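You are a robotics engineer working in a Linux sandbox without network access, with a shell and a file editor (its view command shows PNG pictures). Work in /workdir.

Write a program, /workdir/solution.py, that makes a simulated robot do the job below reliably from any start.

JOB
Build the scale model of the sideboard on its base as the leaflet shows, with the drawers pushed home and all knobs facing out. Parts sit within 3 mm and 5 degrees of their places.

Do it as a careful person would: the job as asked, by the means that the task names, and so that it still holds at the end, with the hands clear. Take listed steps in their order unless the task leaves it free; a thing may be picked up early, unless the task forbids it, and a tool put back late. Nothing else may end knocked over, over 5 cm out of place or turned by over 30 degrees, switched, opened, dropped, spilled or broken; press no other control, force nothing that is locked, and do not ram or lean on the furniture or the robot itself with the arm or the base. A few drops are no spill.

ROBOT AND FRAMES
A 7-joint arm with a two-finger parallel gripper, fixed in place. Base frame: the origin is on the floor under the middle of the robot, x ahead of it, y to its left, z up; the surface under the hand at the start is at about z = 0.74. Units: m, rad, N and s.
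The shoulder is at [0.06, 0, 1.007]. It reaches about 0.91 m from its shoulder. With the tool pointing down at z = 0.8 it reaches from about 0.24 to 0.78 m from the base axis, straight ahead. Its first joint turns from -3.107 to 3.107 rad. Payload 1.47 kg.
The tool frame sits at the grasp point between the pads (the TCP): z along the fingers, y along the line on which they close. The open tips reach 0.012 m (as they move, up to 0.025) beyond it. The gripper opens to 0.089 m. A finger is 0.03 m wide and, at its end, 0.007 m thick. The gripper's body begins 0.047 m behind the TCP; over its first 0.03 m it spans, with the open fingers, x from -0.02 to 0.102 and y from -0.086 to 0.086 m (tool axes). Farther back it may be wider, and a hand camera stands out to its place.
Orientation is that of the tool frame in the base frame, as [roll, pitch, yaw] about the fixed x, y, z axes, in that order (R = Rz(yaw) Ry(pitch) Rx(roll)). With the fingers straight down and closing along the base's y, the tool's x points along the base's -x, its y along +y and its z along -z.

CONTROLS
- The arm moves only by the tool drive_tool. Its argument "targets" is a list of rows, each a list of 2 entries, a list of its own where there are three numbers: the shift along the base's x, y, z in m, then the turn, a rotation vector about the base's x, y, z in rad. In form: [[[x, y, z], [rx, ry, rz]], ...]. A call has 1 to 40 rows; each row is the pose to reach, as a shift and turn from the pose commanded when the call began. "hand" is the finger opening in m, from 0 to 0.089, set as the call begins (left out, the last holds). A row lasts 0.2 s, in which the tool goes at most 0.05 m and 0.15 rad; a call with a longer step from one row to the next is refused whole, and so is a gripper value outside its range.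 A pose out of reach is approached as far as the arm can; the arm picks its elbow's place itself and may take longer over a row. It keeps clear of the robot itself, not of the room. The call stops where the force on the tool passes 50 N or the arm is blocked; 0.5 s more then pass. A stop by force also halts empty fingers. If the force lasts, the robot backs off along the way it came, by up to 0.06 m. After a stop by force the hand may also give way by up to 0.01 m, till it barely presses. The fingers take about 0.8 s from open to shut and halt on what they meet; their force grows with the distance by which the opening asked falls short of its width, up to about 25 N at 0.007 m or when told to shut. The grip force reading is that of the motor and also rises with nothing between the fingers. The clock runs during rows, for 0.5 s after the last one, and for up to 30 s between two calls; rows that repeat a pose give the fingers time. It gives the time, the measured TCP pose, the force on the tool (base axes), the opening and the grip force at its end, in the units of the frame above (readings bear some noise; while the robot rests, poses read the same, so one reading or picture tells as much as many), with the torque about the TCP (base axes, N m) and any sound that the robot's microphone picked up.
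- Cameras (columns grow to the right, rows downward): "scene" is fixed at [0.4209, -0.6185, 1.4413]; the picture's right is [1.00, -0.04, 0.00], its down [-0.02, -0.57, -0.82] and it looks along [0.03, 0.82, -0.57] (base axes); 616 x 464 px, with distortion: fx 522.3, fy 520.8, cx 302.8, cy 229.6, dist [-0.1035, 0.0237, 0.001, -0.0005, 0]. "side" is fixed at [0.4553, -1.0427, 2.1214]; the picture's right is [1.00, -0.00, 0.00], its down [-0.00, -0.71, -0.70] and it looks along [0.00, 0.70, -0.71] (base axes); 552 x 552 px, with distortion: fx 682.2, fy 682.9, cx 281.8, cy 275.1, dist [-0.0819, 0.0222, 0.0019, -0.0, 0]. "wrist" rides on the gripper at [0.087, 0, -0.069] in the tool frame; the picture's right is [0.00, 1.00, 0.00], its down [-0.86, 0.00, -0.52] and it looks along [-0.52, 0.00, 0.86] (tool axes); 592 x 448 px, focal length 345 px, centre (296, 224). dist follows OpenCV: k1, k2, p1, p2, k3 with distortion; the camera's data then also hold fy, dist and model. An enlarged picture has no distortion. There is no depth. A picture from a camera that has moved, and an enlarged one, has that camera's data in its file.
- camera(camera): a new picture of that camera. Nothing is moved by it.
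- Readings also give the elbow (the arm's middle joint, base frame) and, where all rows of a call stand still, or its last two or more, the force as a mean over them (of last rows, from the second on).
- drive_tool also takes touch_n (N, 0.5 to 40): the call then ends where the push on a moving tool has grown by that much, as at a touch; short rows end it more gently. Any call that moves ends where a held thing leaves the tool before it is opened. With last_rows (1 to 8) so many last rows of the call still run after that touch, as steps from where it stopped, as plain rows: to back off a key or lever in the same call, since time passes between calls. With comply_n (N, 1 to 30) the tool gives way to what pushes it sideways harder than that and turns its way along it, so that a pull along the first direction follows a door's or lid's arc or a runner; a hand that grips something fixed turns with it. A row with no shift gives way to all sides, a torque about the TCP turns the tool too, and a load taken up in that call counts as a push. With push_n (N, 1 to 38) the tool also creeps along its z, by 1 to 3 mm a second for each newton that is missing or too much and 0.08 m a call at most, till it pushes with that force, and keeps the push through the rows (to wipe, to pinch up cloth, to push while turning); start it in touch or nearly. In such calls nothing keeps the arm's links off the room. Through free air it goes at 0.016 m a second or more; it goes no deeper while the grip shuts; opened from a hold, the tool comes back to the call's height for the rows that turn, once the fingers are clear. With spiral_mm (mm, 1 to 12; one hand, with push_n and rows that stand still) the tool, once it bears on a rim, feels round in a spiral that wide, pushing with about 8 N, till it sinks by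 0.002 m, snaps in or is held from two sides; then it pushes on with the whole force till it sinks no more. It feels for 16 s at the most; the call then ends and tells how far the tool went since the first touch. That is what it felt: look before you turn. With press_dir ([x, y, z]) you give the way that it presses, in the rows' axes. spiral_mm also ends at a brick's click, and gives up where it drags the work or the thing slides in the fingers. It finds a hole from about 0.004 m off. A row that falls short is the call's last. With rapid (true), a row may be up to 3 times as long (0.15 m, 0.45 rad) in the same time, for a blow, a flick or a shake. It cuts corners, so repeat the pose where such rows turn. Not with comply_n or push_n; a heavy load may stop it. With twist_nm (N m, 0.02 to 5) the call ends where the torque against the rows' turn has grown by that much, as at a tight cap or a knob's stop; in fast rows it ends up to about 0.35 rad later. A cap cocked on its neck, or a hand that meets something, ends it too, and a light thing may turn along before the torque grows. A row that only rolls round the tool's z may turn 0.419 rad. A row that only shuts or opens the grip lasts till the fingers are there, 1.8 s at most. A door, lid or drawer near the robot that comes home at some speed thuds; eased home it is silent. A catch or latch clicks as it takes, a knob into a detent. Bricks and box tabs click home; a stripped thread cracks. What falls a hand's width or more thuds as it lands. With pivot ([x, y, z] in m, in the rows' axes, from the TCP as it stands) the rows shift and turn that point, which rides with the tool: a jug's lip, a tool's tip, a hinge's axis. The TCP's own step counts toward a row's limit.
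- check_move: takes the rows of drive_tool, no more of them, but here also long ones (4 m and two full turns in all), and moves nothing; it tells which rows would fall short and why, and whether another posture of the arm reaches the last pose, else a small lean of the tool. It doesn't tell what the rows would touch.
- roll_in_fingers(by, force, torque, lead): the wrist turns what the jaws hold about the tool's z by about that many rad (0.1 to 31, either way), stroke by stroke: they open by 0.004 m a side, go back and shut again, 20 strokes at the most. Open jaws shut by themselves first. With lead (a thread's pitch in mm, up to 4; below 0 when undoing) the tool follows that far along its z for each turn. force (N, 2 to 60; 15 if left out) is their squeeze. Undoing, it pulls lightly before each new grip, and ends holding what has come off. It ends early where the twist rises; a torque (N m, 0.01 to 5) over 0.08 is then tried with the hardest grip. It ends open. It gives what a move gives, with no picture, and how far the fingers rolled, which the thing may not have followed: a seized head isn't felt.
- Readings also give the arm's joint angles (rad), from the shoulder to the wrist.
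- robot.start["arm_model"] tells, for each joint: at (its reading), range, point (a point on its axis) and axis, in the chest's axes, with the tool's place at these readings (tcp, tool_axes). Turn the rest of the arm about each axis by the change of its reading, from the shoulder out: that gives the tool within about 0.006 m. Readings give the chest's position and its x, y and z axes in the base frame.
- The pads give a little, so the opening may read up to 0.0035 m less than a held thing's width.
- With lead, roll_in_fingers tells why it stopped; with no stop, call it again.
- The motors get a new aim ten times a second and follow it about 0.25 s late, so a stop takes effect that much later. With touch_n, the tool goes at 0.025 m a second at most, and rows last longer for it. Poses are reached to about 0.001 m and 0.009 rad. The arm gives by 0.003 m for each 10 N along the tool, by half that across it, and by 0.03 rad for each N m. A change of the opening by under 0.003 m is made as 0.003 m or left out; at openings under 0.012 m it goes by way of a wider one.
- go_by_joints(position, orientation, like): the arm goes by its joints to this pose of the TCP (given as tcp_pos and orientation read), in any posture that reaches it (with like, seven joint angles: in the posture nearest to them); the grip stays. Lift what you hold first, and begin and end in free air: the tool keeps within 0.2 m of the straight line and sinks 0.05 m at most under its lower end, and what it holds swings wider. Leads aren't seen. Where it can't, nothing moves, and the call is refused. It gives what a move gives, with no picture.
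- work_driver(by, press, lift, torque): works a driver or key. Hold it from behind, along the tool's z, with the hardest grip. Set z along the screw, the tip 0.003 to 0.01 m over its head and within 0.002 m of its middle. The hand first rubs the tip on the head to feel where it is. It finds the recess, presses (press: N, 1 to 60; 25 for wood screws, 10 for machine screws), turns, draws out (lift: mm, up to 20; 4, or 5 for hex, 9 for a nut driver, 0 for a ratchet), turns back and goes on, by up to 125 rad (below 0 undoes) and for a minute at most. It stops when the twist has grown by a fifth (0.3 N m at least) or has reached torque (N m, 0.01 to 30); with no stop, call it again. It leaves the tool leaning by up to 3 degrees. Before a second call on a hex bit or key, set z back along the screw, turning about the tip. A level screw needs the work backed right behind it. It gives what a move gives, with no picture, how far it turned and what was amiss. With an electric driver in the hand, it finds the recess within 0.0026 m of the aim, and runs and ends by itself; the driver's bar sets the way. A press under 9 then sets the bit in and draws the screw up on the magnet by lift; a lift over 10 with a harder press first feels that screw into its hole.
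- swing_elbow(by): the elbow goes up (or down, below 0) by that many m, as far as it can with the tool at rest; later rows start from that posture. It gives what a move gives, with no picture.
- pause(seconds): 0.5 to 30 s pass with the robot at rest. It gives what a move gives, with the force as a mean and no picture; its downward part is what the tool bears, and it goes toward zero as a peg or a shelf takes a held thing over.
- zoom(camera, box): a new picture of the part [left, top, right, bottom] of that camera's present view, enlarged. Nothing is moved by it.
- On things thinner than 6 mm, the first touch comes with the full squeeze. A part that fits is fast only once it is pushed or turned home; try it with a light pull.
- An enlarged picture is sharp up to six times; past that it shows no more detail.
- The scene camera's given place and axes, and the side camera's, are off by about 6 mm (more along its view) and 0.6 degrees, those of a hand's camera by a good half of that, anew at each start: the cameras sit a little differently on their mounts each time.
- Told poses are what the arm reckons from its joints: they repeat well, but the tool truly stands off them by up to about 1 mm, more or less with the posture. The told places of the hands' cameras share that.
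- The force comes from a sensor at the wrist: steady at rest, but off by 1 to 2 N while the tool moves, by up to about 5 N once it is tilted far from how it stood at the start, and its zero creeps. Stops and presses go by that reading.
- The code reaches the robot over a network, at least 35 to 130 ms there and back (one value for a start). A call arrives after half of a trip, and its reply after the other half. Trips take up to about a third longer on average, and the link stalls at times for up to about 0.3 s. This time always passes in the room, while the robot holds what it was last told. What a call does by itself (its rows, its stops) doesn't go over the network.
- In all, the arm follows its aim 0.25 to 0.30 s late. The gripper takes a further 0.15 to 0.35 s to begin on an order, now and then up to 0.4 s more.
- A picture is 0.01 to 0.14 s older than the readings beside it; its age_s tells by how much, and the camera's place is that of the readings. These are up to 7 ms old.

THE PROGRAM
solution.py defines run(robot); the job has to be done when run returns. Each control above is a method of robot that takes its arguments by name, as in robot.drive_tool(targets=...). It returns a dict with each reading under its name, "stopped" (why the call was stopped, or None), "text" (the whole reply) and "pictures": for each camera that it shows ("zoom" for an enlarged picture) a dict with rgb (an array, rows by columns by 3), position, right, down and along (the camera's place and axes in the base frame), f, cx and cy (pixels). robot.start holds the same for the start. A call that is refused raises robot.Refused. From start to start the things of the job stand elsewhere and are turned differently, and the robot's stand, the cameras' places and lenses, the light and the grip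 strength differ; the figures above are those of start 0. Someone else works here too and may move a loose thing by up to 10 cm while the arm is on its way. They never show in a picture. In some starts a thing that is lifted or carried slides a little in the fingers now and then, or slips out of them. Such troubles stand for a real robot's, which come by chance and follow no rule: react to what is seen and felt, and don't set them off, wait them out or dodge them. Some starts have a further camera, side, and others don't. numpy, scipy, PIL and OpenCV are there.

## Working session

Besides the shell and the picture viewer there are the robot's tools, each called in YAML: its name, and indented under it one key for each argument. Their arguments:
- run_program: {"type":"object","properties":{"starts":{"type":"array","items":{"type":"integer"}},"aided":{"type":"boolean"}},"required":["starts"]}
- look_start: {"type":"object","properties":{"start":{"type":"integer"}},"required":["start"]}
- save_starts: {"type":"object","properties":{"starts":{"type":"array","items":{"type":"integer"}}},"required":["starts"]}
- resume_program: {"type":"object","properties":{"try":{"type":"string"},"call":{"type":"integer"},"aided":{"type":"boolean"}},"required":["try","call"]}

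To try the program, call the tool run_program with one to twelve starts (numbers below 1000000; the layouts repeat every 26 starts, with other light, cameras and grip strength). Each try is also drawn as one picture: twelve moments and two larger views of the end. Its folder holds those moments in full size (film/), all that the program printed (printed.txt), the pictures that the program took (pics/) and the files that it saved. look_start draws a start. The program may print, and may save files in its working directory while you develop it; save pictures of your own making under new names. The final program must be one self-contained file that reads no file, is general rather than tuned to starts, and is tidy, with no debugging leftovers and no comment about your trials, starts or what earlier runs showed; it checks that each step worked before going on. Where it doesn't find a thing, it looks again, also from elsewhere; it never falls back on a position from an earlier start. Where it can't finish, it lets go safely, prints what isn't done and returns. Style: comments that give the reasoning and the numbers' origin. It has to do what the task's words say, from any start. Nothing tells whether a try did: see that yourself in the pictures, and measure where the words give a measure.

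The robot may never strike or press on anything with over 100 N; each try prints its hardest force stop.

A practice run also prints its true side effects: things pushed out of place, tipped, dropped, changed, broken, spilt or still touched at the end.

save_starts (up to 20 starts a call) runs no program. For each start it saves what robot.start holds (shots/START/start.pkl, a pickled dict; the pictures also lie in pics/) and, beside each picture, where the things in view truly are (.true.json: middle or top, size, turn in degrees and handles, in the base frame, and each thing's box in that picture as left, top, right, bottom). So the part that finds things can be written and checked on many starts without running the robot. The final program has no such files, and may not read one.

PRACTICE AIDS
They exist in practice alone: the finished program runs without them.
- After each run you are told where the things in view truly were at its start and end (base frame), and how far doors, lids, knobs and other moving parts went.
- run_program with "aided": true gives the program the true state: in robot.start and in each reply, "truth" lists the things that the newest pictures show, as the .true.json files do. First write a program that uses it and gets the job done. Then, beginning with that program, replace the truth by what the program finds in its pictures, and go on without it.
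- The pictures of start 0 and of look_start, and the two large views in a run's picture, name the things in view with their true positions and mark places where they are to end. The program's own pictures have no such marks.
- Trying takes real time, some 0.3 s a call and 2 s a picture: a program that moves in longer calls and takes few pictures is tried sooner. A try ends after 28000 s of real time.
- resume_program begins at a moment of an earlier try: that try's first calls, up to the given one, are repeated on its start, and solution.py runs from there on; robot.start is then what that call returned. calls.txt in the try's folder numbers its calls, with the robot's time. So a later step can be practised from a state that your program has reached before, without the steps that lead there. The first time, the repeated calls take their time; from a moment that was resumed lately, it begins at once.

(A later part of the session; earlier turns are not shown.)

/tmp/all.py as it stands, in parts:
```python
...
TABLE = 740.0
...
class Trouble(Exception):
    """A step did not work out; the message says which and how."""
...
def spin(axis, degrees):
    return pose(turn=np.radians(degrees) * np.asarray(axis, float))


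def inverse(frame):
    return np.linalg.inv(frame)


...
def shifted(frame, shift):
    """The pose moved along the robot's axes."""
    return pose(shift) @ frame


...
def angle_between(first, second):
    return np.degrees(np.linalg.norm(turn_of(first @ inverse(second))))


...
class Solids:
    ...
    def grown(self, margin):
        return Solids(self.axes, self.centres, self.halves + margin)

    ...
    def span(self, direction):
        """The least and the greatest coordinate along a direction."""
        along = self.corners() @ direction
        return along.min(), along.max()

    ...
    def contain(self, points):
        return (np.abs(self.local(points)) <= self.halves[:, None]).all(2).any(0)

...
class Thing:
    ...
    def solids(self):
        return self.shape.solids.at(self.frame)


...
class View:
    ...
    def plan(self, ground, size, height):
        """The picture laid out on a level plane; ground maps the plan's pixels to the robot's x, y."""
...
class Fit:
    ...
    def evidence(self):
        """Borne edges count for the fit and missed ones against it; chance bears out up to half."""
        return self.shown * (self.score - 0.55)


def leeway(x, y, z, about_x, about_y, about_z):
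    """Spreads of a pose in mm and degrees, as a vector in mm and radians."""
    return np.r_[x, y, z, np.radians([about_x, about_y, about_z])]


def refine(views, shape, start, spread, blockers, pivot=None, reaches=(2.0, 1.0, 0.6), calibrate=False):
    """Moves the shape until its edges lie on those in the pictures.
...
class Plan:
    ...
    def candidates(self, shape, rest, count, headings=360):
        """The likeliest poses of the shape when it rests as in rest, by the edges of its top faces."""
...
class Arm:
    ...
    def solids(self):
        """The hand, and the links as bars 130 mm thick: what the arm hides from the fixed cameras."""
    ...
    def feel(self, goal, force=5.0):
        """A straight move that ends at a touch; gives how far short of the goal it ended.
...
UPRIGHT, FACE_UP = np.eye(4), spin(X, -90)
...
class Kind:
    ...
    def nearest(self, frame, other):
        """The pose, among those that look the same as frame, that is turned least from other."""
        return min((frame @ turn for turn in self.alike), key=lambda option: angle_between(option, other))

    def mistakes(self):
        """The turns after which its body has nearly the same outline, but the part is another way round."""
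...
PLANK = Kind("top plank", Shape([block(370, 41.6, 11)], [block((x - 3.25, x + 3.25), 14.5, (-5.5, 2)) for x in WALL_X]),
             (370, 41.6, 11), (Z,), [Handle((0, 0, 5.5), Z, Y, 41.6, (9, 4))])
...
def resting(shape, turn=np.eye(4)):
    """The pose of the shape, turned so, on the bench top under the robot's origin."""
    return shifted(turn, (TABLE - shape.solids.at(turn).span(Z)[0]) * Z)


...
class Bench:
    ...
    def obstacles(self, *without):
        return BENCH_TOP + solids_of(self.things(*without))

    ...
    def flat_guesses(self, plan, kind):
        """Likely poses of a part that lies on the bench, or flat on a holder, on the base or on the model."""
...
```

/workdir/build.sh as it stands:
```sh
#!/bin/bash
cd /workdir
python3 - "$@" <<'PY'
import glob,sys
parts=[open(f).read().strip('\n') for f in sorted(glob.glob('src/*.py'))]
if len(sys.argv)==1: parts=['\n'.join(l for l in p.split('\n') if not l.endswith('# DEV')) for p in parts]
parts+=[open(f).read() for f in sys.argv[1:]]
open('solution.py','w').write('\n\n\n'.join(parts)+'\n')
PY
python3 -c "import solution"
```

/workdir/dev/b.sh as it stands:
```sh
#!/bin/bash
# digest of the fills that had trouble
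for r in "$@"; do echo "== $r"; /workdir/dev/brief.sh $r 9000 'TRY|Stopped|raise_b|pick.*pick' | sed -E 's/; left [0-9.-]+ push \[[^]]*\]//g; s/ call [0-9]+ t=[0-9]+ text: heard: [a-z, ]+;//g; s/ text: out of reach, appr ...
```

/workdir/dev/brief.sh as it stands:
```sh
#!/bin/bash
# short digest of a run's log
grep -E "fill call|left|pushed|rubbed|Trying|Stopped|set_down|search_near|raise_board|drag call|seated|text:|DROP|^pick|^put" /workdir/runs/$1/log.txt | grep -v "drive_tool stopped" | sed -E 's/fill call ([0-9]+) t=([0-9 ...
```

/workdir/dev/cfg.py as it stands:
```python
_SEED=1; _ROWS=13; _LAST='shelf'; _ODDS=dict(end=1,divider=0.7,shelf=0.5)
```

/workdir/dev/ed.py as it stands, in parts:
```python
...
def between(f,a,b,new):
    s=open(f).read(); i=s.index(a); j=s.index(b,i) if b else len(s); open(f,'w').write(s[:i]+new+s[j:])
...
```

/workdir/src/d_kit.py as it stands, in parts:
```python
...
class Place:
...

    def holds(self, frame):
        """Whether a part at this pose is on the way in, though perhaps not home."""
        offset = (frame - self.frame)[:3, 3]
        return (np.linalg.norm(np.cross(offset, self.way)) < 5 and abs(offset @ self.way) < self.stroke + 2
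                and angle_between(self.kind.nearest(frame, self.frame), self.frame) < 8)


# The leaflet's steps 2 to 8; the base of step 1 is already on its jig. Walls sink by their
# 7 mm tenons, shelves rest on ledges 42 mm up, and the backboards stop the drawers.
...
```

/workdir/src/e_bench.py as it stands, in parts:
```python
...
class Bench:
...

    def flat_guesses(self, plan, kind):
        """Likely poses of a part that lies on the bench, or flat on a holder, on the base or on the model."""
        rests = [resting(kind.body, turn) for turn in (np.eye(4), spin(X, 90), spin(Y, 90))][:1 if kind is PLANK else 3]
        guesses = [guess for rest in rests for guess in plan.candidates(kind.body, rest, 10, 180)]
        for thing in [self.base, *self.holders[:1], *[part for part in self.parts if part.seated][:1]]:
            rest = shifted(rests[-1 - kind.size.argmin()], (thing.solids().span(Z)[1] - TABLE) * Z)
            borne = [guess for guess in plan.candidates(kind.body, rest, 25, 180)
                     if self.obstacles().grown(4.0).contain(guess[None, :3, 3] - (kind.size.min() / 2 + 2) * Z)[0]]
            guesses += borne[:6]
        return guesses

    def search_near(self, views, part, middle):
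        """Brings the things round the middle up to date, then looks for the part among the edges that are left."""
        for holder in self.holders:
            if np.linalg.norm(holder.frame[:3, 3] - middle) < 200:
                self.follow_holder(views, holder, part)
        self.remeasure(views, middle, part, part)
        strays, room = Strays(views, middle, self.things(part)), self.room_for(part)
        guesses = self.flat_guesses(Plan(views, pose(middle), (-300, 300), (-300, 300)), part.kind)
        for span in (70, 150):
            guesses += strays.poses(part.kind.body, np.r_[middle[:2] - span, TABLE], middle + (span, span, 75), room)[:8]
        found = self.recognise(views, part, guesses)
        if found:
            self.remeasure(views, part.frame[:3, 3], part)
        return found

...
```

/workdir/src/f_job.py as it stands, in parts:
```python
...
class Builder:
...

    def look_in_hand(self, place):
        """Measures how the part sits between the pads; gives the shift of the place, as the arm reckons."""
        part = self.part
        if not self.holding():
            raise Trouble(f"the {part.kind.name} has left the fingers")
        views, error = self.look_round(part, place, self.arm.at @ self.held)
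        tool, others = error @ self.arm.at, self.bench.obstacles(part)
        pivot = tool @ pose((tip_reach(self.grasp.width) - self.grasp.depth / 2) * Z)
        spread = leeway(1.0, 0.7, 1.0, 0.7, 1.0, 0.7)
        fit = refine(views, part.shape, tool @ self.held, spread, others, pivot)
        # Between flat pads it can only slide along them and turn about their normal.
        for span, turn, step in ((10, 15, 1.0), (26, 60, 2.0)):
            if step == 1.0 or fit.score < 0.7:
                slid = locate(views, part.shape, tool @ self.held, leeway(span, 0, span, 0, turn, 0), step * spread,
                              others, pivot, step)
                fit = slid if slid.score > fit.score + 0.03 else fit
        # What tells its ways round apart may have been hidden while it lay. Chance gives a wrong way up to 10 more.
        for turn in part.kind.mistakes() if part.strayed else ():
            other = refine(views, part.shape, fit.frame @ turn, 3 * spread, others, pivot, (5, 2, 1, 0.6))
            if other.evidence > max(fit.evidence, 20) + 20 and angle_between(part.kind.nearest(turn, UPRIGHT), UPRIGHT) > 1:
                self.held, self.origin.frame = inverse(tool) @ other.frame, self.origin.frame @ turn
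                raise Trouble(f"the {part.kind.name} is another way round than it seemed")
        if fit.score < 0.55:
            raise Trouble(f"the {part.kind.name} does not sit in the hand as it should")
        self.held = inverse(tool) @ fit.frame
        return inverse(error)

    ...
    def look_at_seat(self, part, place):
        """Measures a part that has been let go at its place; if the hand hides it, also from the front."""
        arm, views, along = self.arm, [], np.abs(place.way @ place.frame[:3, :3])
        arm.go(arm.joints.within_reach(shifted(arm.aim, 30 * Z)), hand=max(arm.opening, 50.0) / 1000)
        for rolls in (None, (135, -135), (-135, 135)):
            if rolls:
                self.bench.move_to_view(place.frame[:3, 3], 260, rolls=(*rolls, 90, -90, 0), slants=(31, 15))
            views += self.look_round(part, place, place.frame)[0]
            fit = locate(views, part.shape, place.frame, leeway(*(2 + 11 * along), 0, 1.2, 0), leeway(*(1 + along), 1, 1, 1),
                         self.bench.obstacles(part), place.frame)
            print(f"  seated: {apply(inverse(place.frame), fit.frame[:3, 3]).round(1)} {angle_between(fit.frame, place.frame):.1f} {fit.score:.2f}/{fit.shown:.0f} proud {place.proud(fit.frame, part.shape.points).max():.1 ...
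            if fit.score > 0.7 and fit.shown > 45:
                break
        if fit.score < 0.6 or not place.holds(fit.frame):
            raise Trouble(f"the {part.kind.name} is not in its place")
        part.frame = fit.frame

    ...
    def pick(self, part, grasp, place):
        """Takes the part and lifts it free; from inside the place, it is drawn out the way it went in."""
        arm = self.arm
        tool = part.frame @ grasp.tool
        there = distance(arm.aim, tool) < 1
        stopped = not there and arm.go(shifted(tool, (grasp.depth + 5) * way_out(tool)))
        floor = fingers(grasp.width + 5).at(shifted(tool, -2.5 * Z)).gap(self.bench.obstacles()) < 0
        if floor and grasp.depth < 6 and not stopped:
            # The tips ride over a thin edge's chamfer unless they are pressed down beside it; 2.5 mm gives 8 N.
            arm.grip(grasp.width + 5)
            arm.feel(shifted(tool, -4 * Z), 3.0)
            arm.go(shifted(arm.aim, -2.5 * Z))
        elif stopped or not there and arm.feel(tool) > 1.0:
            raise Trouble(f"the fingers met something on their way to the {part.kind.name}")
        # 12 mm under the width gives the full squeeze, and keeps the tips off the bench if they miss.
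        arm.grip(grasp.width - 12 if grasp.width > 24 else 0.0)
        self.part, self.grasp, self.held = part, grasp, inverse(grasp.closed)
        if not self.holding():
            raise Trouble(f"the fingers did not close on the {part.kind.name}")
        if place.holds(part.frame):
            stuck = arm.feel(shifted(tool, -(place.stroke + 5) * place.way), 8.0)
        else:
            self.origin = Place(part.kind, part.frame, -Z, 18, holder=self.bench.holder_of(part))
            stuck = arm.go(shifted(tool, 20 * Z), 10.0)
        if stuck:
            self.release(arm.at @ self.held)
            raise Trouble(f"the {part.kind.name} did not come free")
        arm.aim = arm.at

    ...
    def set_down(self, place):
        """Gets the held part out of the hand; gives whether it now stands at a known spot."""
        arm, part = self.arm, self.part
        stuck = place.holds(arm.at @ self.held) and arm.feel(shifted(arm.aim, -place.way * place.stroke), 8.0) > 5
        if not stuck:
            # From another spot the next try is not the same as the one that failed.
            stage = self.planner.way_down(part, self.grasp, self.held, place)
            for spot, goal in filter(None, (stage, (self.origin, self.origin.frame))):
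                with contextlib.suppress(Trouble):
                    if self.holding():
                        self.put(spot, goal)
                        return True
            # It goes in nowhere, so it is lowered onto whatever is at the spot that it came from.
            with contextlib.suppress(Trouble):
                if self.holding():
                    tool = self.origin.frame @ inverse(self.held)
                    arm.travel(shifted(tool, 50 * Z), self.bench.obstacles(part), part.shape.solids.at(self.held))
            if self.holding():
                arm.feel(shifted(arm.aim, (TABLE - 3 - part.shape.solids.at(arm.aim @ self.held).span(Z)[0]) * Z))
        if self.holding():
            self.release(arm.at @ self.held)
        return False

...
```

```bash
cd /workdir && cat > /tmp/e.py <<'E'
from dev.ed import *
between(E_,"    def flat_guesses","    def search_near",'''    def flat_guesses(self, plan, kind):
        """Likely poses of a part that lies on the bench, or flat on a holder, on the base or on the model."""
        turns = [turn for _, turn in sorted(zip(kind.size, (spin(Y, 90), spin(X, 90), UPRIGHT)), key=lambda side: side[0])]
        rests, bearers = [resting(kind.body, turn) for turn in turns], self.obstacles().grown(4.0)
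        guesses = [guess for rest in rests[:1 if kind is PLANK else 3] for guess in plan.candidates(kind.body, rest, 10, 180)]
        for thing in [self.base, *self.holders[:1], *[part for part in self.parts if part.seated][:1]]:
            raised = plan.candidates(kind.body, shifted(rests[0], (thing.solids().span(Z)[1] - TABLE) * Z), 25, 180)
            guesses += [guess for guess in raised if bearers.contain(guess[None, :3, 3] - kind.size.min() / 2 * Z)[0]][:6]
        return guesses

''')
# way round
sub(F,'''        # What tells its ways round apart may have been hidden while it lay. Chance gives a wrong way up to 10 more.
        for turn in part.kind.mistakes() if part.strayed else ():
            other = refine(views, part.shape, fit.frame @ turn, 3 * spread, others, pivot, (5, 2, 1, 0.6))
            if other.evidence > max(fit.evidence, 20) + 20 and angle_between(part.kind.nearest(turn, UPRIGHT), UPRIGHT) > 1:
                self.held, self.origin.frame = inverse(tool) @ other.frame, self.origin.frame @ turn
                raise Trouble(f"the {part.kind.name} is another way round than it seemed")
''','''        turn, other = self.other_way(views, part, fit)
        if other:
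            self.held, self.origin.frame = inverse(tool) @ other.frame, self.origin.frame @ turn
            raise Trouble(f"the {part.kind.name} is another way round than it seemed")
''')
sub(F,'''    def look_in_hand(self, place):''','''    def other_way(self, views, part, fit):
        """The turn by which a part that has fallen is another way round than in the fit, and the better fit; or Nones.

        What tells its ways round apart may have been hidden while it lay. Chance gives a wrong way up to 10 more evidence.
        """
        best, lead = (None, None), max(fit.evidence, 20) + 12
        for turn in part.kind.mistakes() if part.strayed else ():
            other = refine(views, part.shape, fit.frame @ turn, leeway(3, 3, 3, 2, 2, 2), self.bench.obstacles(part),
                           reaches=(5, 2, 1, 0.6))
            if other.evidence > lead and angle_between(part.kind.nearest(turn, UPRIGHT), UPRIGHT) > 1:
                best, lead = (turn, other), other.evidence
        return best

    def look_in_hand(self, place):''')
sub(F,'''            if fit.score > 0.7 and fit.shown > 45:
                break
        if fit.score < 0.6 or''','''            if fit.score > 0.7 and fit.shown > 45 and not part.strayed:
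                break
        other = self.other_way(views, part, fit)[1]
        if other:
            part.frame = other.frame
            raise Trouble(f"the {part.kind.name} is the wrong way round")
        if fit.score < 0.6 or''')
between(D,"    def holds(self, frame):","# The leaflet's steps",'''    def contains(self, frame):
        """Whether the middle of a part at this pose is on the way in."""
        offset = (frame - self.frame)[:3, 3]
        return np.linalg.norm(np.cross(offset, self.way)) < 5 and abs(offset @ self.way) < self.stroke + 2

    def holds(self, frame):
        """Whether a part at this pose is on the way in and the right way round, though perhaps not home."""
        return self.contains(frame) and angle_between(self.kind.nearest(frame, self.frame), self.frame) < 8


''')
sub(F,'''        if place.holds(part.frame):
            stuck = arm.feel(''','''        if place.contains(part.frame):
            stuck = arm.feel(''')
sub(F,"stuck = place.holds(arm.at @ self.held) and","stuck = place.contains(arm.at @ self.held) and")
E
PYTHONPATH=. python3 /tmp/e.py; dev/py -m dev.t_find2 029_start56:0 029_start63:5,6,7; cat dev/t_case.py dev/mapdrop.py; dev/b.sh 029_start62
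```

```text
29_56.0 end        ok err None [455. 294. 777.] t90 0.21/309 0.83/1885 47s
29_63.5 end        NO err None [340. 218. 800.] t3 0.2/1321 0.52/380 54s
29_63.6 end        NO err None [340. 218. 800.] t3 0.19/1391 0.55/486 51s
29_63.7 end        ok err None [484. 131. 772.] t86 0.92/1748 0.91/1748 57s
# plan chain for the last state of recorded searches: RUN[:k]
from dev.t_plan2 import *
def go(a):
    run,k=a; R=pickle.load(open(f'runs/{run}/rec.pkl','rb')); d=drops(run)[k]; b=bench_from(d['state'],R); part=b.parts[d['part']]
    if d.get('found') is not None: part.frame=d['found']
    return f'{run}:{k} {part.kind.name} z{part.frame[2,3]:.0f} up {part.frame[2,:3].round(2)}: '+chain(b,part)
if __name__=='__main__':
    J=[(a.split(':')[0],int(k)) for a in sys.argv[1:] for k in (a.split(':')[1].split(',') if ':' in a else [-1])]
    with mp.Pool(2) as p:
        for o in p.imap(go,J,1): print(o,flush=True)
from dev.map import *
from dev.dropview import drops
ims=[]
for a in sys.argv[1:]:
    run,k=a.split(':'); R=pickle.load(open(f'runs/{run}/rec.pkl','rb')); d=drops(run)[int(k)]; b=bench_from(d['state'],R)
    loose=[p for p in b.parts if not p.seated and abs(p.frame[2,2])<0.95]
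    im,px=bmap(b,loose,0.6,a); ims.append(im[:520])
mont(ims,'v/a.png',2,1.0)
== 029_start62
;[55] end:;DROP 7; found@30 189 501 759;DROP 9; found@41 223 524 760;TRY: no end ...; found@51 223 524 760;TRY: no end ...; found@61 223 524 760
[170] end:;TRY: no end ...; found@81 189 501 759;TRY: no end ...; found@91 189 501 759;Stopped: no end ...
```

```bash
cd /workdir && dev/py -m dev.rec 029_start62 51 53 55 57; cat dev/t_plan2.py
```

```text
from dev.state import *
from dev.dropview import drops
import multiprocessing as mp
def chain(b,part):
    pl=Planner(b.arm.joints,b); out=[]
    place=next(q for q in (p.at(b.base.frame) for st in STEPS for p in st if p.kind is part.kind) if not any(o.seated and distance(o.frame,q.frame)<3 for o in b.parts))
    for it in range(8):
        t=time.process_time(); s=pl.next_step([part],place); dt=time.process_time()-t
        if s is None: out.append(f'NONE {dt:.0f}s'); break
        if isinstance(s,Drag): out.append(f'drag {distance(s.end,part.frame):.0f}/{angle_between(s.end,part.frame):.0f} {dt:.0f}s'); part.frame=s.end; part.frame=toppled(part); continue
        lean=lambda f:np.degrees(np.arccos(-(f@s.grasp.tool)[2,2]))
        txt=('FLIP ' if s.raising.flat else 'SCOOP ') if s.raising else ''
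        txt+=f'd{s.grasp.depth:.0f} c{s.grasp.cost:.1f} {lean(s.raising.frame if s.raising else part.frame):.0f}>{lean(s.goal):.0f} {dt:.0f}s'
        if s.place is place: out.append('place '+txt); break
        out.append(('stage ' if abs(s.goal[2,2])>0.9 else 'turned ' if s.place.holder else 'lying ')+txt); part.frame=s.goal
    return ' | '.join(out)
def setup(job):
    (run,k),res=job
    R=pickle.load(open(f'runs/{run}/rec.pkl','rb')); D=drops(run); d=D[k]; b=bench_from(d['state'],R); part=b.parts[d['part']]
    if res is not None:
        first=bench_from(D[0]['state'],R)
        for p,q in zip(b.parts,first.parts): p.frame=q.frame
        part.frame=res[2]
        for place in [p for st in STEPS for p in st]:
            if place.kind is part.kind: break
            p=next(p for p in b.parts if p.kind is place.kind and not p.seated); p.frame,p.seated=place.at(b.base.frame).frame,True
    return b,part
def one(job):
    (run,k),res=job; b,part=setup(job)
    return f"{run[-2:]}.{k} {part.kind.name} tilt {np.degrees(np.arccos(abs(part.frame[2,2]))):.0f}: "+chain(b,part)
def jobs(): return pickle.load(open('dev/found.pkl','rb'))+[(('017_start10',3),None)]
if __name__=='__main__':
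    with mp.Pool(2) as p:
        for o in p.imap(one,jobs(),1):
            if 'c0.0' not in o or '|' in o: print(o)
```

View /workdir/v/a.png

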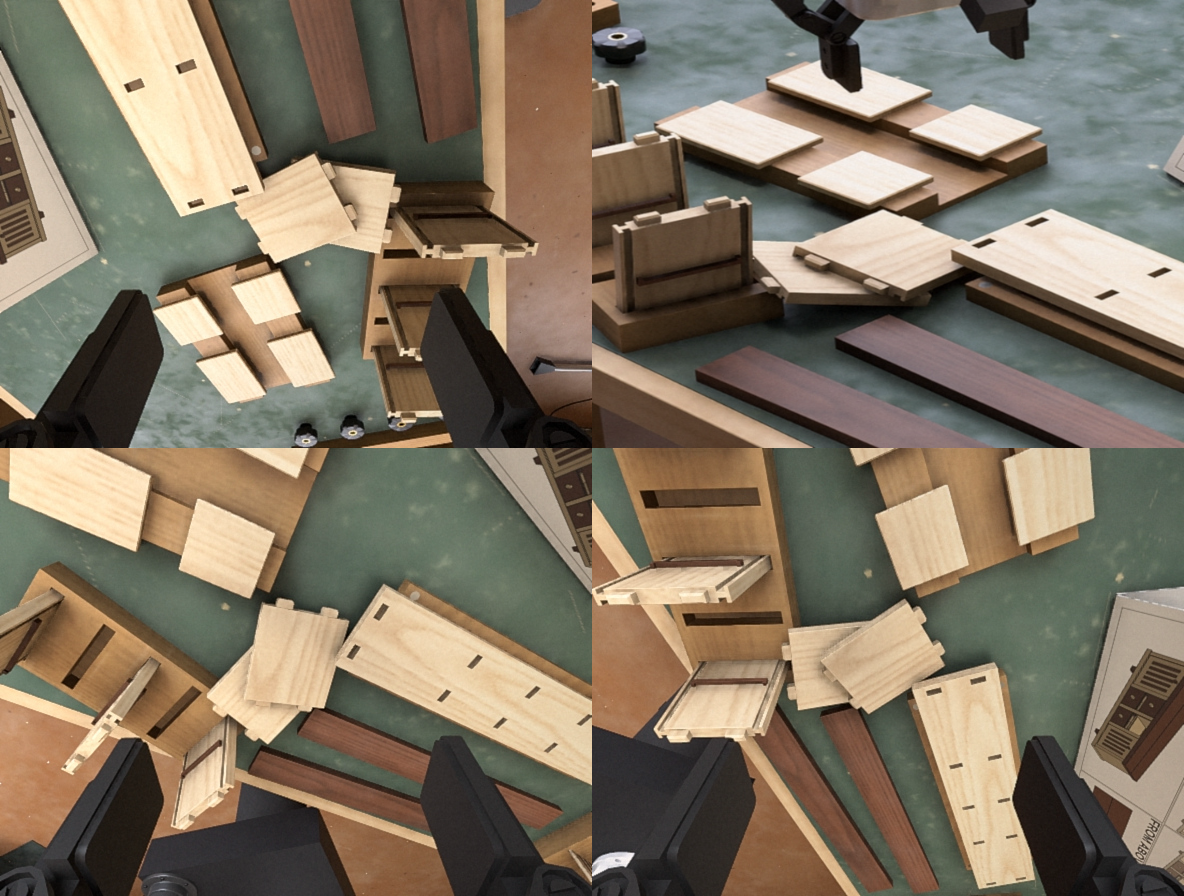

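```bash
cd /workdir && echo "_SEED=1; _ROWS=30; _LAST='door'; _ODDS=dict(backboard=0.4,door=0.5)" > dev/cfg.py && ./build.sh dev/hook.py dev/cfg.py dev/drop.py
```

```text
(no output)
```

run_program:
  starts: [53,54,55,57,58,59]

```text
start 53: the program ran to its end; ended at 1838 s after 833 calls; force stops 0; side effects: none; picture: runs/030_start53/film.png
truly, at the start (base frame, m): model end middle [0.015, 0.581, 0.8], turned -41.0 degrees; model divider middle [-0.02, 0.611, 0.8], turned -41.0 degrees; model divider middle [0.05, 0.55, 0.8], turned -41.0 degrees; model divider middle [0.119, 0.49, 0.8], turned -41.0 degrees; model end middle [0.085, 0.52, 0.8], turned 139.0 degrees; wide model shelf middle [0.156, 0.706, 0.761], turned -39.0 degrees; wide model backboard middle [0.637, 0.251, 0.793], turned -37.0 degrees; narrow model shelf middle [0.241, 0.638, 0.761], turned -39.0 degrees; narrow model backboard middle [0.591, 0.19, 0.793], turned -37.0 degrees; narrow model shelf middle [0.301, 0.713, 0.761], turned -39.0 degrees; narrow model backboard middle [0.614, 0.22, 0.793], turned -37.0 degrees; wide model shelf middle [0.216, 0.781, 0.761], turned -39.0 degrees; wide model backboard middle [0.659, 0.281, 0.793], turned -37.0 degrees; model drawer middle [0.684, 0.084, 0.76], turned 51.0 degrees; model drawer middle [0.74, 0.34, 0.76], turned -37.0 degrees; model drawer middle [0.844, 0.137, 0.76], turned -44.0 degrees
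truly, at the end (base frame, m): model end middle [0.288, 0.538, 0.819], turned -45.0 degrees; model divider middle [0.467, 0.36, 0.817], turned 135.0 degrees; model divider middle [0.438, 0.389, 0.808], turned -45.0 degrees; model divider middle [0.395, 0.432, 0.79], turned -45.0 degrees; model end middle [0.506, 0.322, 0.779], turned -45.0 degrees; wide model shelf middle [0.327, 0.5, 0.775], turned 136.0 degrees; wide model backboard middle [0.637, 0.251, 0.793], turned -37.0 degrees; narrow model shelf middle [0.375, 0.453, 0.792], turned -45.0 degrees; narrow model backboard middle [0.591, 0.19, 0.793], turned -37.0 degrees; narrow model shelf middle [0.301, 0.713, 0.761], turned -39.0 degrees; narrow model backboard middle [0.614, 0.22, 0.793], turned -37.0 degrees; wide model shelf middle [0.555, 0.373, 0.751], turned -45.0 degrees; wide model backboard middle [0.659, 0.281, 0.793], turned -37.0 degrees; model drawer middle [0.684, 0.084, 0.76], turned 51.0 degrees; model drawer middle [0.74, 0.34, 0.76], turned -37.0 degrees; model drawer middle [0.844, 0.137, 0.76], turned -44.0 degrees
Stopped: no wide shelf can be taken so that it goes in its place. Not in place: wide shelf
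end t=1838 cpu=808

start 54: the program ran to its end; ended at 1029 s after 625 calls; force stops 0; side effects: none; picture: runs/030_start54/film.png
truly, at the start (base frame, m): model end middle [0.07, 0.483, 0.8], turned -36.0 degrees; model divider middle [0.034, 0.51, 0.8], turned -36.0 degrees; model divider middle [0.108, 0.456, 0.8], turned -36.0 degrees; model divider middle [0.182, 0.401, 0.8], turned -36.0 degrees; model end middle [0.145, 0.428, 0.8], turned 144.0 degrees; wide model shelf middle [0.21, 0.569, 0.761], turned -36.0 degrees; wide model backboard middle [0.655, 0.113, 0.793], turned -45.0 degrees; narrow model shelf middle [0.298, 0.505, 0.761], turned -36.0 degrees; narrow model backboard middle [0.602, 0.06, 0.793], turned -45.0 degrees; narrow model shelf middle [0.355, 0.582, 0.761], turned -36.0 degrees; narrow model backboard middle [0.628, 0.087, 0.793], turned -45.0 degrees; wide model shelf middle [0.267, 0.647, 0.761], turned -36.0 degrees; wide model backboard middle [0.682, 0.14, 0.793], turned -45.0 degrees; model drawer middle [0.642, -0.103, 0.76], turned 52.0 degrees; model drawer middle [0.763, 0.189, 0.76], turned -164.0 degrees; model drawer middle [0.766, -0.031, 0.76], turned -100.0 degrees
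truly, at the end (base frame, m): model end middle [0.328, 0.429, 0.817], turned -45.0 degrees; model divider middle [0.5, 0.257, 0.817], turned -45.0 degrees; model divider middle [0.45, 0.308, 0.817], turned -45.0 degrees; model divider middle [0.399, 0.358, 0.817], turned -45.0 degrees; model end middle [0.571, 0.186, 0.817], turned 135.0 degrees; wide model shelf middle [0.363, 0.395, 0.817], turned -45.0 degrees; wide model backboard middle [0.387, 0.419, 0.817], turned -45.0 degrees; narrow model shelf middle [0.475, 0.282, 0.817], turned 135.0 degrees; narrow model backboard middle [0.449, 0.358, 0.817], turned -45.0 degrees; narrow model shelf middle [0.424, 0.333, 0.817], turned -45.0 degrees; narrow model backboard middle [0.696, 0.238, 0.742], turned -57.0 degrees; wide model shelf middle [0.537, 0.221, 0.817], turned -45.0 degrees; wide model backboard middle [0.562, 0.245, 0.817], turned -45.0 degrees; model drawer middle [0.642, -0.103, 0.76], turned 52.0 degrees; model drawer middle [0.763, 0.189, 0.76], turned -164.0 degrees; model drawer middle [0.766, -0.031, 0.76], turned -100.0 degrees
Stopped: no narrow backboard can be taken so that it goes in its place. Not in place: narr
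end t=1029 cpu=390

start 55: the program ran to its end; ended at 1574 s after 777 calls; force stops 0; side effects: none; picture: runs/030_start55/film.png
truly, at the start (base frame, m): model end middle [0.366, 0.269, 0.8], turned -88.0 degrees; model divider middle [0.365, 0.314, 0.8], turned -88.0 degrees; model divider middle [0.367, 0.222, 0.8], turned -88.0 degrees; model divider middle [0.37, 0.13, 0.8], turned -88.0 degrees; model end middle [0.369, 0.176, 0.8], turned 92.0 degrees; wide model shelf middle [0.554, 0.325, 0.761], turned -113.0 degrees; wide model backboard middle [0.448, -0.39, 0.793], turned -90.0 degrees; narrow model shelf middle [0.511, 0.225, 0.761], turned -113.0 degrees; narrow model backboard middle [0.372, -0.39, 0.793], turned -90.0 degrees; narrow model shelf middle [0.6, 0.188, 0.761], turned -113.0 degrees; narrow model backboard middle [0.41, -0.39, 0.793], turned -90.0 degrees; wide model shelf middle [0.642, 0.288, 0.761], turned -113.0 degrees; wide model backboard middle [0.486, -0.391, 0.793], turned -90.0 degrees; model drawer middle [0.59, -0.358, 0.76], turned 113.0 degrees; model drawer middle [0.442, -0.566, 0.76], turned 73.0 degrees; model drawer middle [0.678, -0.521, 0.76], turned 150.0 degrees
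truly, at the end (base frame, m): model end middle [0.485, 0.072, 0.817], turned -90.0 degrees; model divider middle [0.485, -0.172, 0.817], turned -90.0 degrees; model divider middle [0.485, -0.1, 0.817], turned -90.0 degrees; model divider middle [0.485, -0.028, 0.817], turned -90.0 degrees; model end middle [0.485, -0.272, 0.817], turned 90.0 degrees; wide model shelf middle [0.486, 0.023, 0.817], turned -90.0 degrees; wide model backboard middle [0.52, 0.023, 0.817], turned 90.0 degrees; narrow model shelf middle [0.486, -0.064, 0.817], turned -90.0 degrees; narrow model backboard middle [0.521, -0.064, 0.817], turned -90.0 degrees; narrow model shelf middle [0.486, -0.136, 0.817], turned -90.0 degrees; narrow model backboard middle [0.52, -0.136, 0.817], turned -90.0 degrees; wide model shelf middle [0.486, -0.223, 0.817], turned -90.0 degrees; wide model backboard middle [0.52, -0.223, 0.817], turned 90.0 degrees; model drawer middle [0.477, -0.136, 0.792], turned -90.0 degrees; model drawer middle [0.477, -0.064, 0.792], turned -90.0 degrees; model drawer middle [0.477, -0.064, 0.84], turned -90.0 degrees
Stopped: no door can be taken so that it goes in its place. Not in place: door, door, top 
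end t=1574 cpu=1069

start 57: the program ran to its end; ended at 1769 s after 726 calls; force stops 0; side effects: none; picture: runs/030_start57/film.png
truly, at the start (base frame, m): model end middle [0.352, 0.428, 0.8], turned -82.0 degrees; model divider middle [0.346, 0.473, 0.8], turned -82.0 degrees; model divider middle [0.359, 0.382, 0.8], turned -82.0 degrees; model divider middle [0.371, 0.291, 0.8], turned -82.0 degrees; model end middle [0.365, 0.336, 0.8], turned 98.0 degrees; wide model shelf middle [0.48, 0.398, 0.761], turned -93.0 degrees; wide model backboard middle [0.425, -0.283, 0.793], turned -79.0 degrees; narrow model shelf middle [0.475, 0.29, 0.761], turned -93.0 degrees; narrow model backboard middle [0.351, -0.298, 0.793], turned -79.0 degrees; narrow model shelf middle [0.571, 0.285, 0.761], turned -93.0 degrees; narrow model backboard middle [0.388, -0.291, 0.793], turned -79.0 degrees; wide model shelf middle [0.575, 0.394, 0.761], turned -93.0 degrees; wide model backboard middle [0.463, -0.276, 0.793], turned -79.0 degrees; model drawer middle [0.53, -0.424, 0.76], turned -94.0 degrees; model drawer middle [0.694, -0.338, 0.76], turned 175.0 degrees; model drawer middle [0.324, -0.47, 0.76], turned 15.0 degrees
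truly, at the end (base frame, m): model end middle [0.485, -0.171, 0.817], turned 90.0 degrees; model divider middle [0.485, -0.072, 0.817], turned 90.0 degrees; model divider middle [0.485, 0.0, 0.817], turned -90.0 degrees; model divider middle [0.485, 0.072, 0.817], turned -90.0 degrees; model end middle [0.486, 0.172, 0.817], turned -90.0 degrees; wide model shelf middle [0.486, 0.123, 0.817], turned -90.0 degrees; wide model backboard middle [0.52, 0.123, 0.817], turned -90.0 degrees; narrow model shelf middle [0.485, 0.036, 0.817], turned -90.0 degrees; narrow model backboard middle [0.52, 0.036, 0.817], turned -90.0 degrees; narrow model shelf middle [0.485, -0.036, 0.817], turned -90.0 degrees; narrow model backboard middle [0.505, -0.226, 0.756], turned -71.0 degrees; wide model shelf middle [0.485, -0.123, 0.817], turned -90.0 degrees; wide model backboard middle [0.52, -0.122, 0.817], turned -90.0 degrees; model drawer middle [0.53, -0.424, 0.76], turned -94.0 degrees; model drawer middle [0.694, -0.338, 0.76], turned 175.0 degrees; model drawer middle [0.324, -0.47, 0.76], turned 15.0 degrees
Stopped: the narrow backboard is not where it was. Not in place: narrow backboard, drawer,
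end t=1769 cpu=971

start 58: the program ran to its end; ended at 1821 s after 821 calls; force stops 0; side effects: none; picture: runs/030_start58/film.png
truly, at the start (base frame, m): model end middle [0.023, 0.517, 0.8], turned -38.0 degrees; model divider middle [-0.013, 0.545, 0.8], turned -38.0 degrees; model divider middle [0.059, 0.488, 0.8], turned -38.0 degrees; model divider middle [0.131, 0.431, 0.8], turned -38.0 degrees; model end middle [0.096, 0.46, 0.8], turned 142.0 degrees; wide model shelf middle [0.145, 0.632, 0.761], turned -50.0 degrees; wide model backboard middle [0.619, 0.16, 0.793], turned -49.0 degrees; narrow model shelf middle [0.216, 0.548, 0.761], turned -50.0 degrees; narrow model backboard middle [0.562, 0.109, 0.793], turned -49.0 degrees; narrow model shelf middle [0.289, 0.61, 0.761], turned -50.0 degrees; narrow model backboard middle [0.59, 0.134, 0.793], turned -49.0 degrees; wide model shelf middle [0.219, 0.694, 0.761], turned -50.0 degrees; wide model backboard middle [0.647, 0.185, 0.793], turned -49.0 degrees; model drawer middle [0.904, 0.144, 0.76], turned -4.0 degrees; model drawer middle [0.501, -0.045, 0.76], turned 61.0 degrees; model drawer middle [0.601, 0.334, 0.76], turned -132.0 degrees
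truly, at the end (base frame, m): model end middle [0.292, 0.465, 0.817], turned -45.0 degrees; model divider middle [0.464, 0.292, 0.817], turned -45.0 degrees; model divider middle [0.414, 0.343, 0.817], turned -45.0 degrees; model divider middle [0.363, 0.394, 0.817], turned -45.0 degrees; model end middle [0.535, 0.221, 0.817], turned 135.0 degrees; wide model shelf middle [0.327, 0.431, 0.817], turned -45.0 degrees; wide model backboard middle [0.351, 0.455, 0.817], turned 135.0 degrees; narrow model shelf middle [0.388, 0.369, 0.817], turned -45.0 degrees; narrow model backboard middle [0.463, 0.343, 0.817], turned 135.0 degrees; narrow model shelf middle [0.439, 0.318, 0.817], turned -45.0 degrees; narrow model backboard middle [0.152, 0.574, 0.756], turned 146.0 degrees; wide model shelf middle [0.501, 0.256, 0.817], turned -45.0 degrees; wide model backboard middle [0.581, 0.321, 0.781], turned 41.0 degrees; model drawer middle [0.904, 0.144, 0.76], turned -4.0 degrees; model drawer middle [0.501, -0.045, 0.76], turned 61.0 degrees; model drawer middle [0.602, 0.336, 0.76], turned -133.0 degrees
Stopped: no wide backboard can be taken so that it goes in its place. Not in place: wide b
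end t=1821 cpu=784

start 59: the program ran to its end; ended at 1790 s after 802 calls; force stops 0; side effects: none; picture: runs/030_start59/film.png
truly, at the start (base frame, m): model end middle [0.121, 0.438, 0.8], turned -50.0 degrees; model divider middle [0.092, 0.473, 0.8], turned -50.0 degrees; model divider middle [0.151, 0.402, 0.8], turned -50.0 degrees; model divider middle [0.21, 0.332, 0.8], turned -50.0 degrees; model end middle [0.181, 0.367, 0.8], turned 130.0 degrees; wide model shelf middle [0.268, 0.524, 0.761], turned -22.0 degrees; wide model backboard middle [0.712, 0.015, 0.793], turned -41.0 degrees; narrow model shelf middle [0.369, 0.484, 0.761], turned -22.0 degrees; narrow model backboard middle [0.663, -0.042, 0.793], turned -41.0 degrees; narrow model shelf middle [0.405, 0.572, 0.761], turned -22.0 degrees; narrow model backboard middle [0.687, -0.013, 0.793], turned -41.0 degrees; wide model shelf middle [0.304, 0.613, 0.761], turned -22.0 degrees; wide model backboard middle [0.737, 0.044, 0.793], turned -41.0 degrees; model drawer middle [0.744, -0.22, 0.76], turned -116.0 degrees; model drawer middle [0.824, -0.09, 0.76], turned -50.0 degrees; model drawer middle [0.879, 0.041, 0.76], turned 85.0 degrees
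truly, at the end (base frame, m): model end middle [0.398, 0.358, 0.817], turned -45.0 degrees; model divider middle [0.469, 0.288, 0.817], turned -45.0 degrees; model divider middle [0.52, 0.237, 0.817], turned -45.0 degrees; model divider middle [0.571, 0.186, 0.817], turned -45.0 degrees; model end middle [0.641, 0.115, 0.817], turned 135.0 degrees; wide model shelf middle [0.433, 0.324, 0.817], turned -45.0 degrees; wide model backboard middle [0.457, 0.349, 0.817], turned -45.0 degrees; narrow model shelf middle [0.494, 0.263, 0.817], turned -45.0 degrees; narrow model backboard middle [0.625, 0.042, 0.757], turned 130.0 degrees; narrow model shelf middle [0.545, 0.211, 0.817], turned -45.0 degrees; narrow model backboard middle [0.456, 0.455, 0.742], turned 2.0 degrees; wide model shelf middle [0.607, 0.15, 0.775], turned -45.0 degrees; wide model backboard middle [0.632, 0.175, 0.817], turned 135.0 degrees; model drawer middle [0.744, -0.22, 0.76], turned -116.0 degrees; model drawer middle [0.824, -0.09, 0.76], turned -50.0 degrees; model drawer middle [0.879, 0.041, 0.76], turned 85.0 degrees
Stopped: the narrow backboard is not where it was. Not in place: narrow backboard, narrow 
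end t=1790 cpu=1023
```

```bash
cd /workdir; W=1100 dev/b.sh 030_start53 | head -8
```

```text
== 030_start53
[203] wide shelf:;pick@205 tilt 1 c5.50 w 56 d 11;put;TRY: the wide shelf does not sit in the hand as it should.;set_down@215 ;put;put; found@118 217 795 761;drag@261 wide shelf by [-161. 2. 0.] turn 0;TRY: the wide shelf is not where it was.; found@129 125 795 747;pick@289 tilt 6 c3.25 w 56 d 5 left -3.5;pick@308 tilt 1 c0.00 w 56 d 10 left -0.4;seat 0.3 0.18/69;seat 0.5 0.19/166;seat 0.4 0.22/250;TRY: the wide shelf is not in its place.; found@162 503 330 788;drag@360 wide shelf by [85. 85. -0.] turn 0;TRY: the wide shelf is not where it was.; found@174 555 374 751;TRY: no wide shelf ...; found@184 555 374 751;TRY: no wide shelf ...; found@194 555 374 751
[423] narrow shelf:;pick@425 tilt 1 c0.00 w 56 d 10 left 9.7; left -3.5;seat 0.1 0.29/60;seat 0.2 0.25/107;seat 0.5 0.24/172;TRY: the narrow shelf is not in its place.; found@223 False; found@246 False; found@269 False; found@292 False
[630] narrow shelf:;TRY: the narrow shelf is not where it was.; found@305 False; found@328 False; found@351 False; found@374 False
[794] wide shelf:;TRY: no wide shelf ...; found@384 555 374 751;TRY: no wide shelf ...; found@394 555 374 751;Stopped: no wide shelf ...
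```

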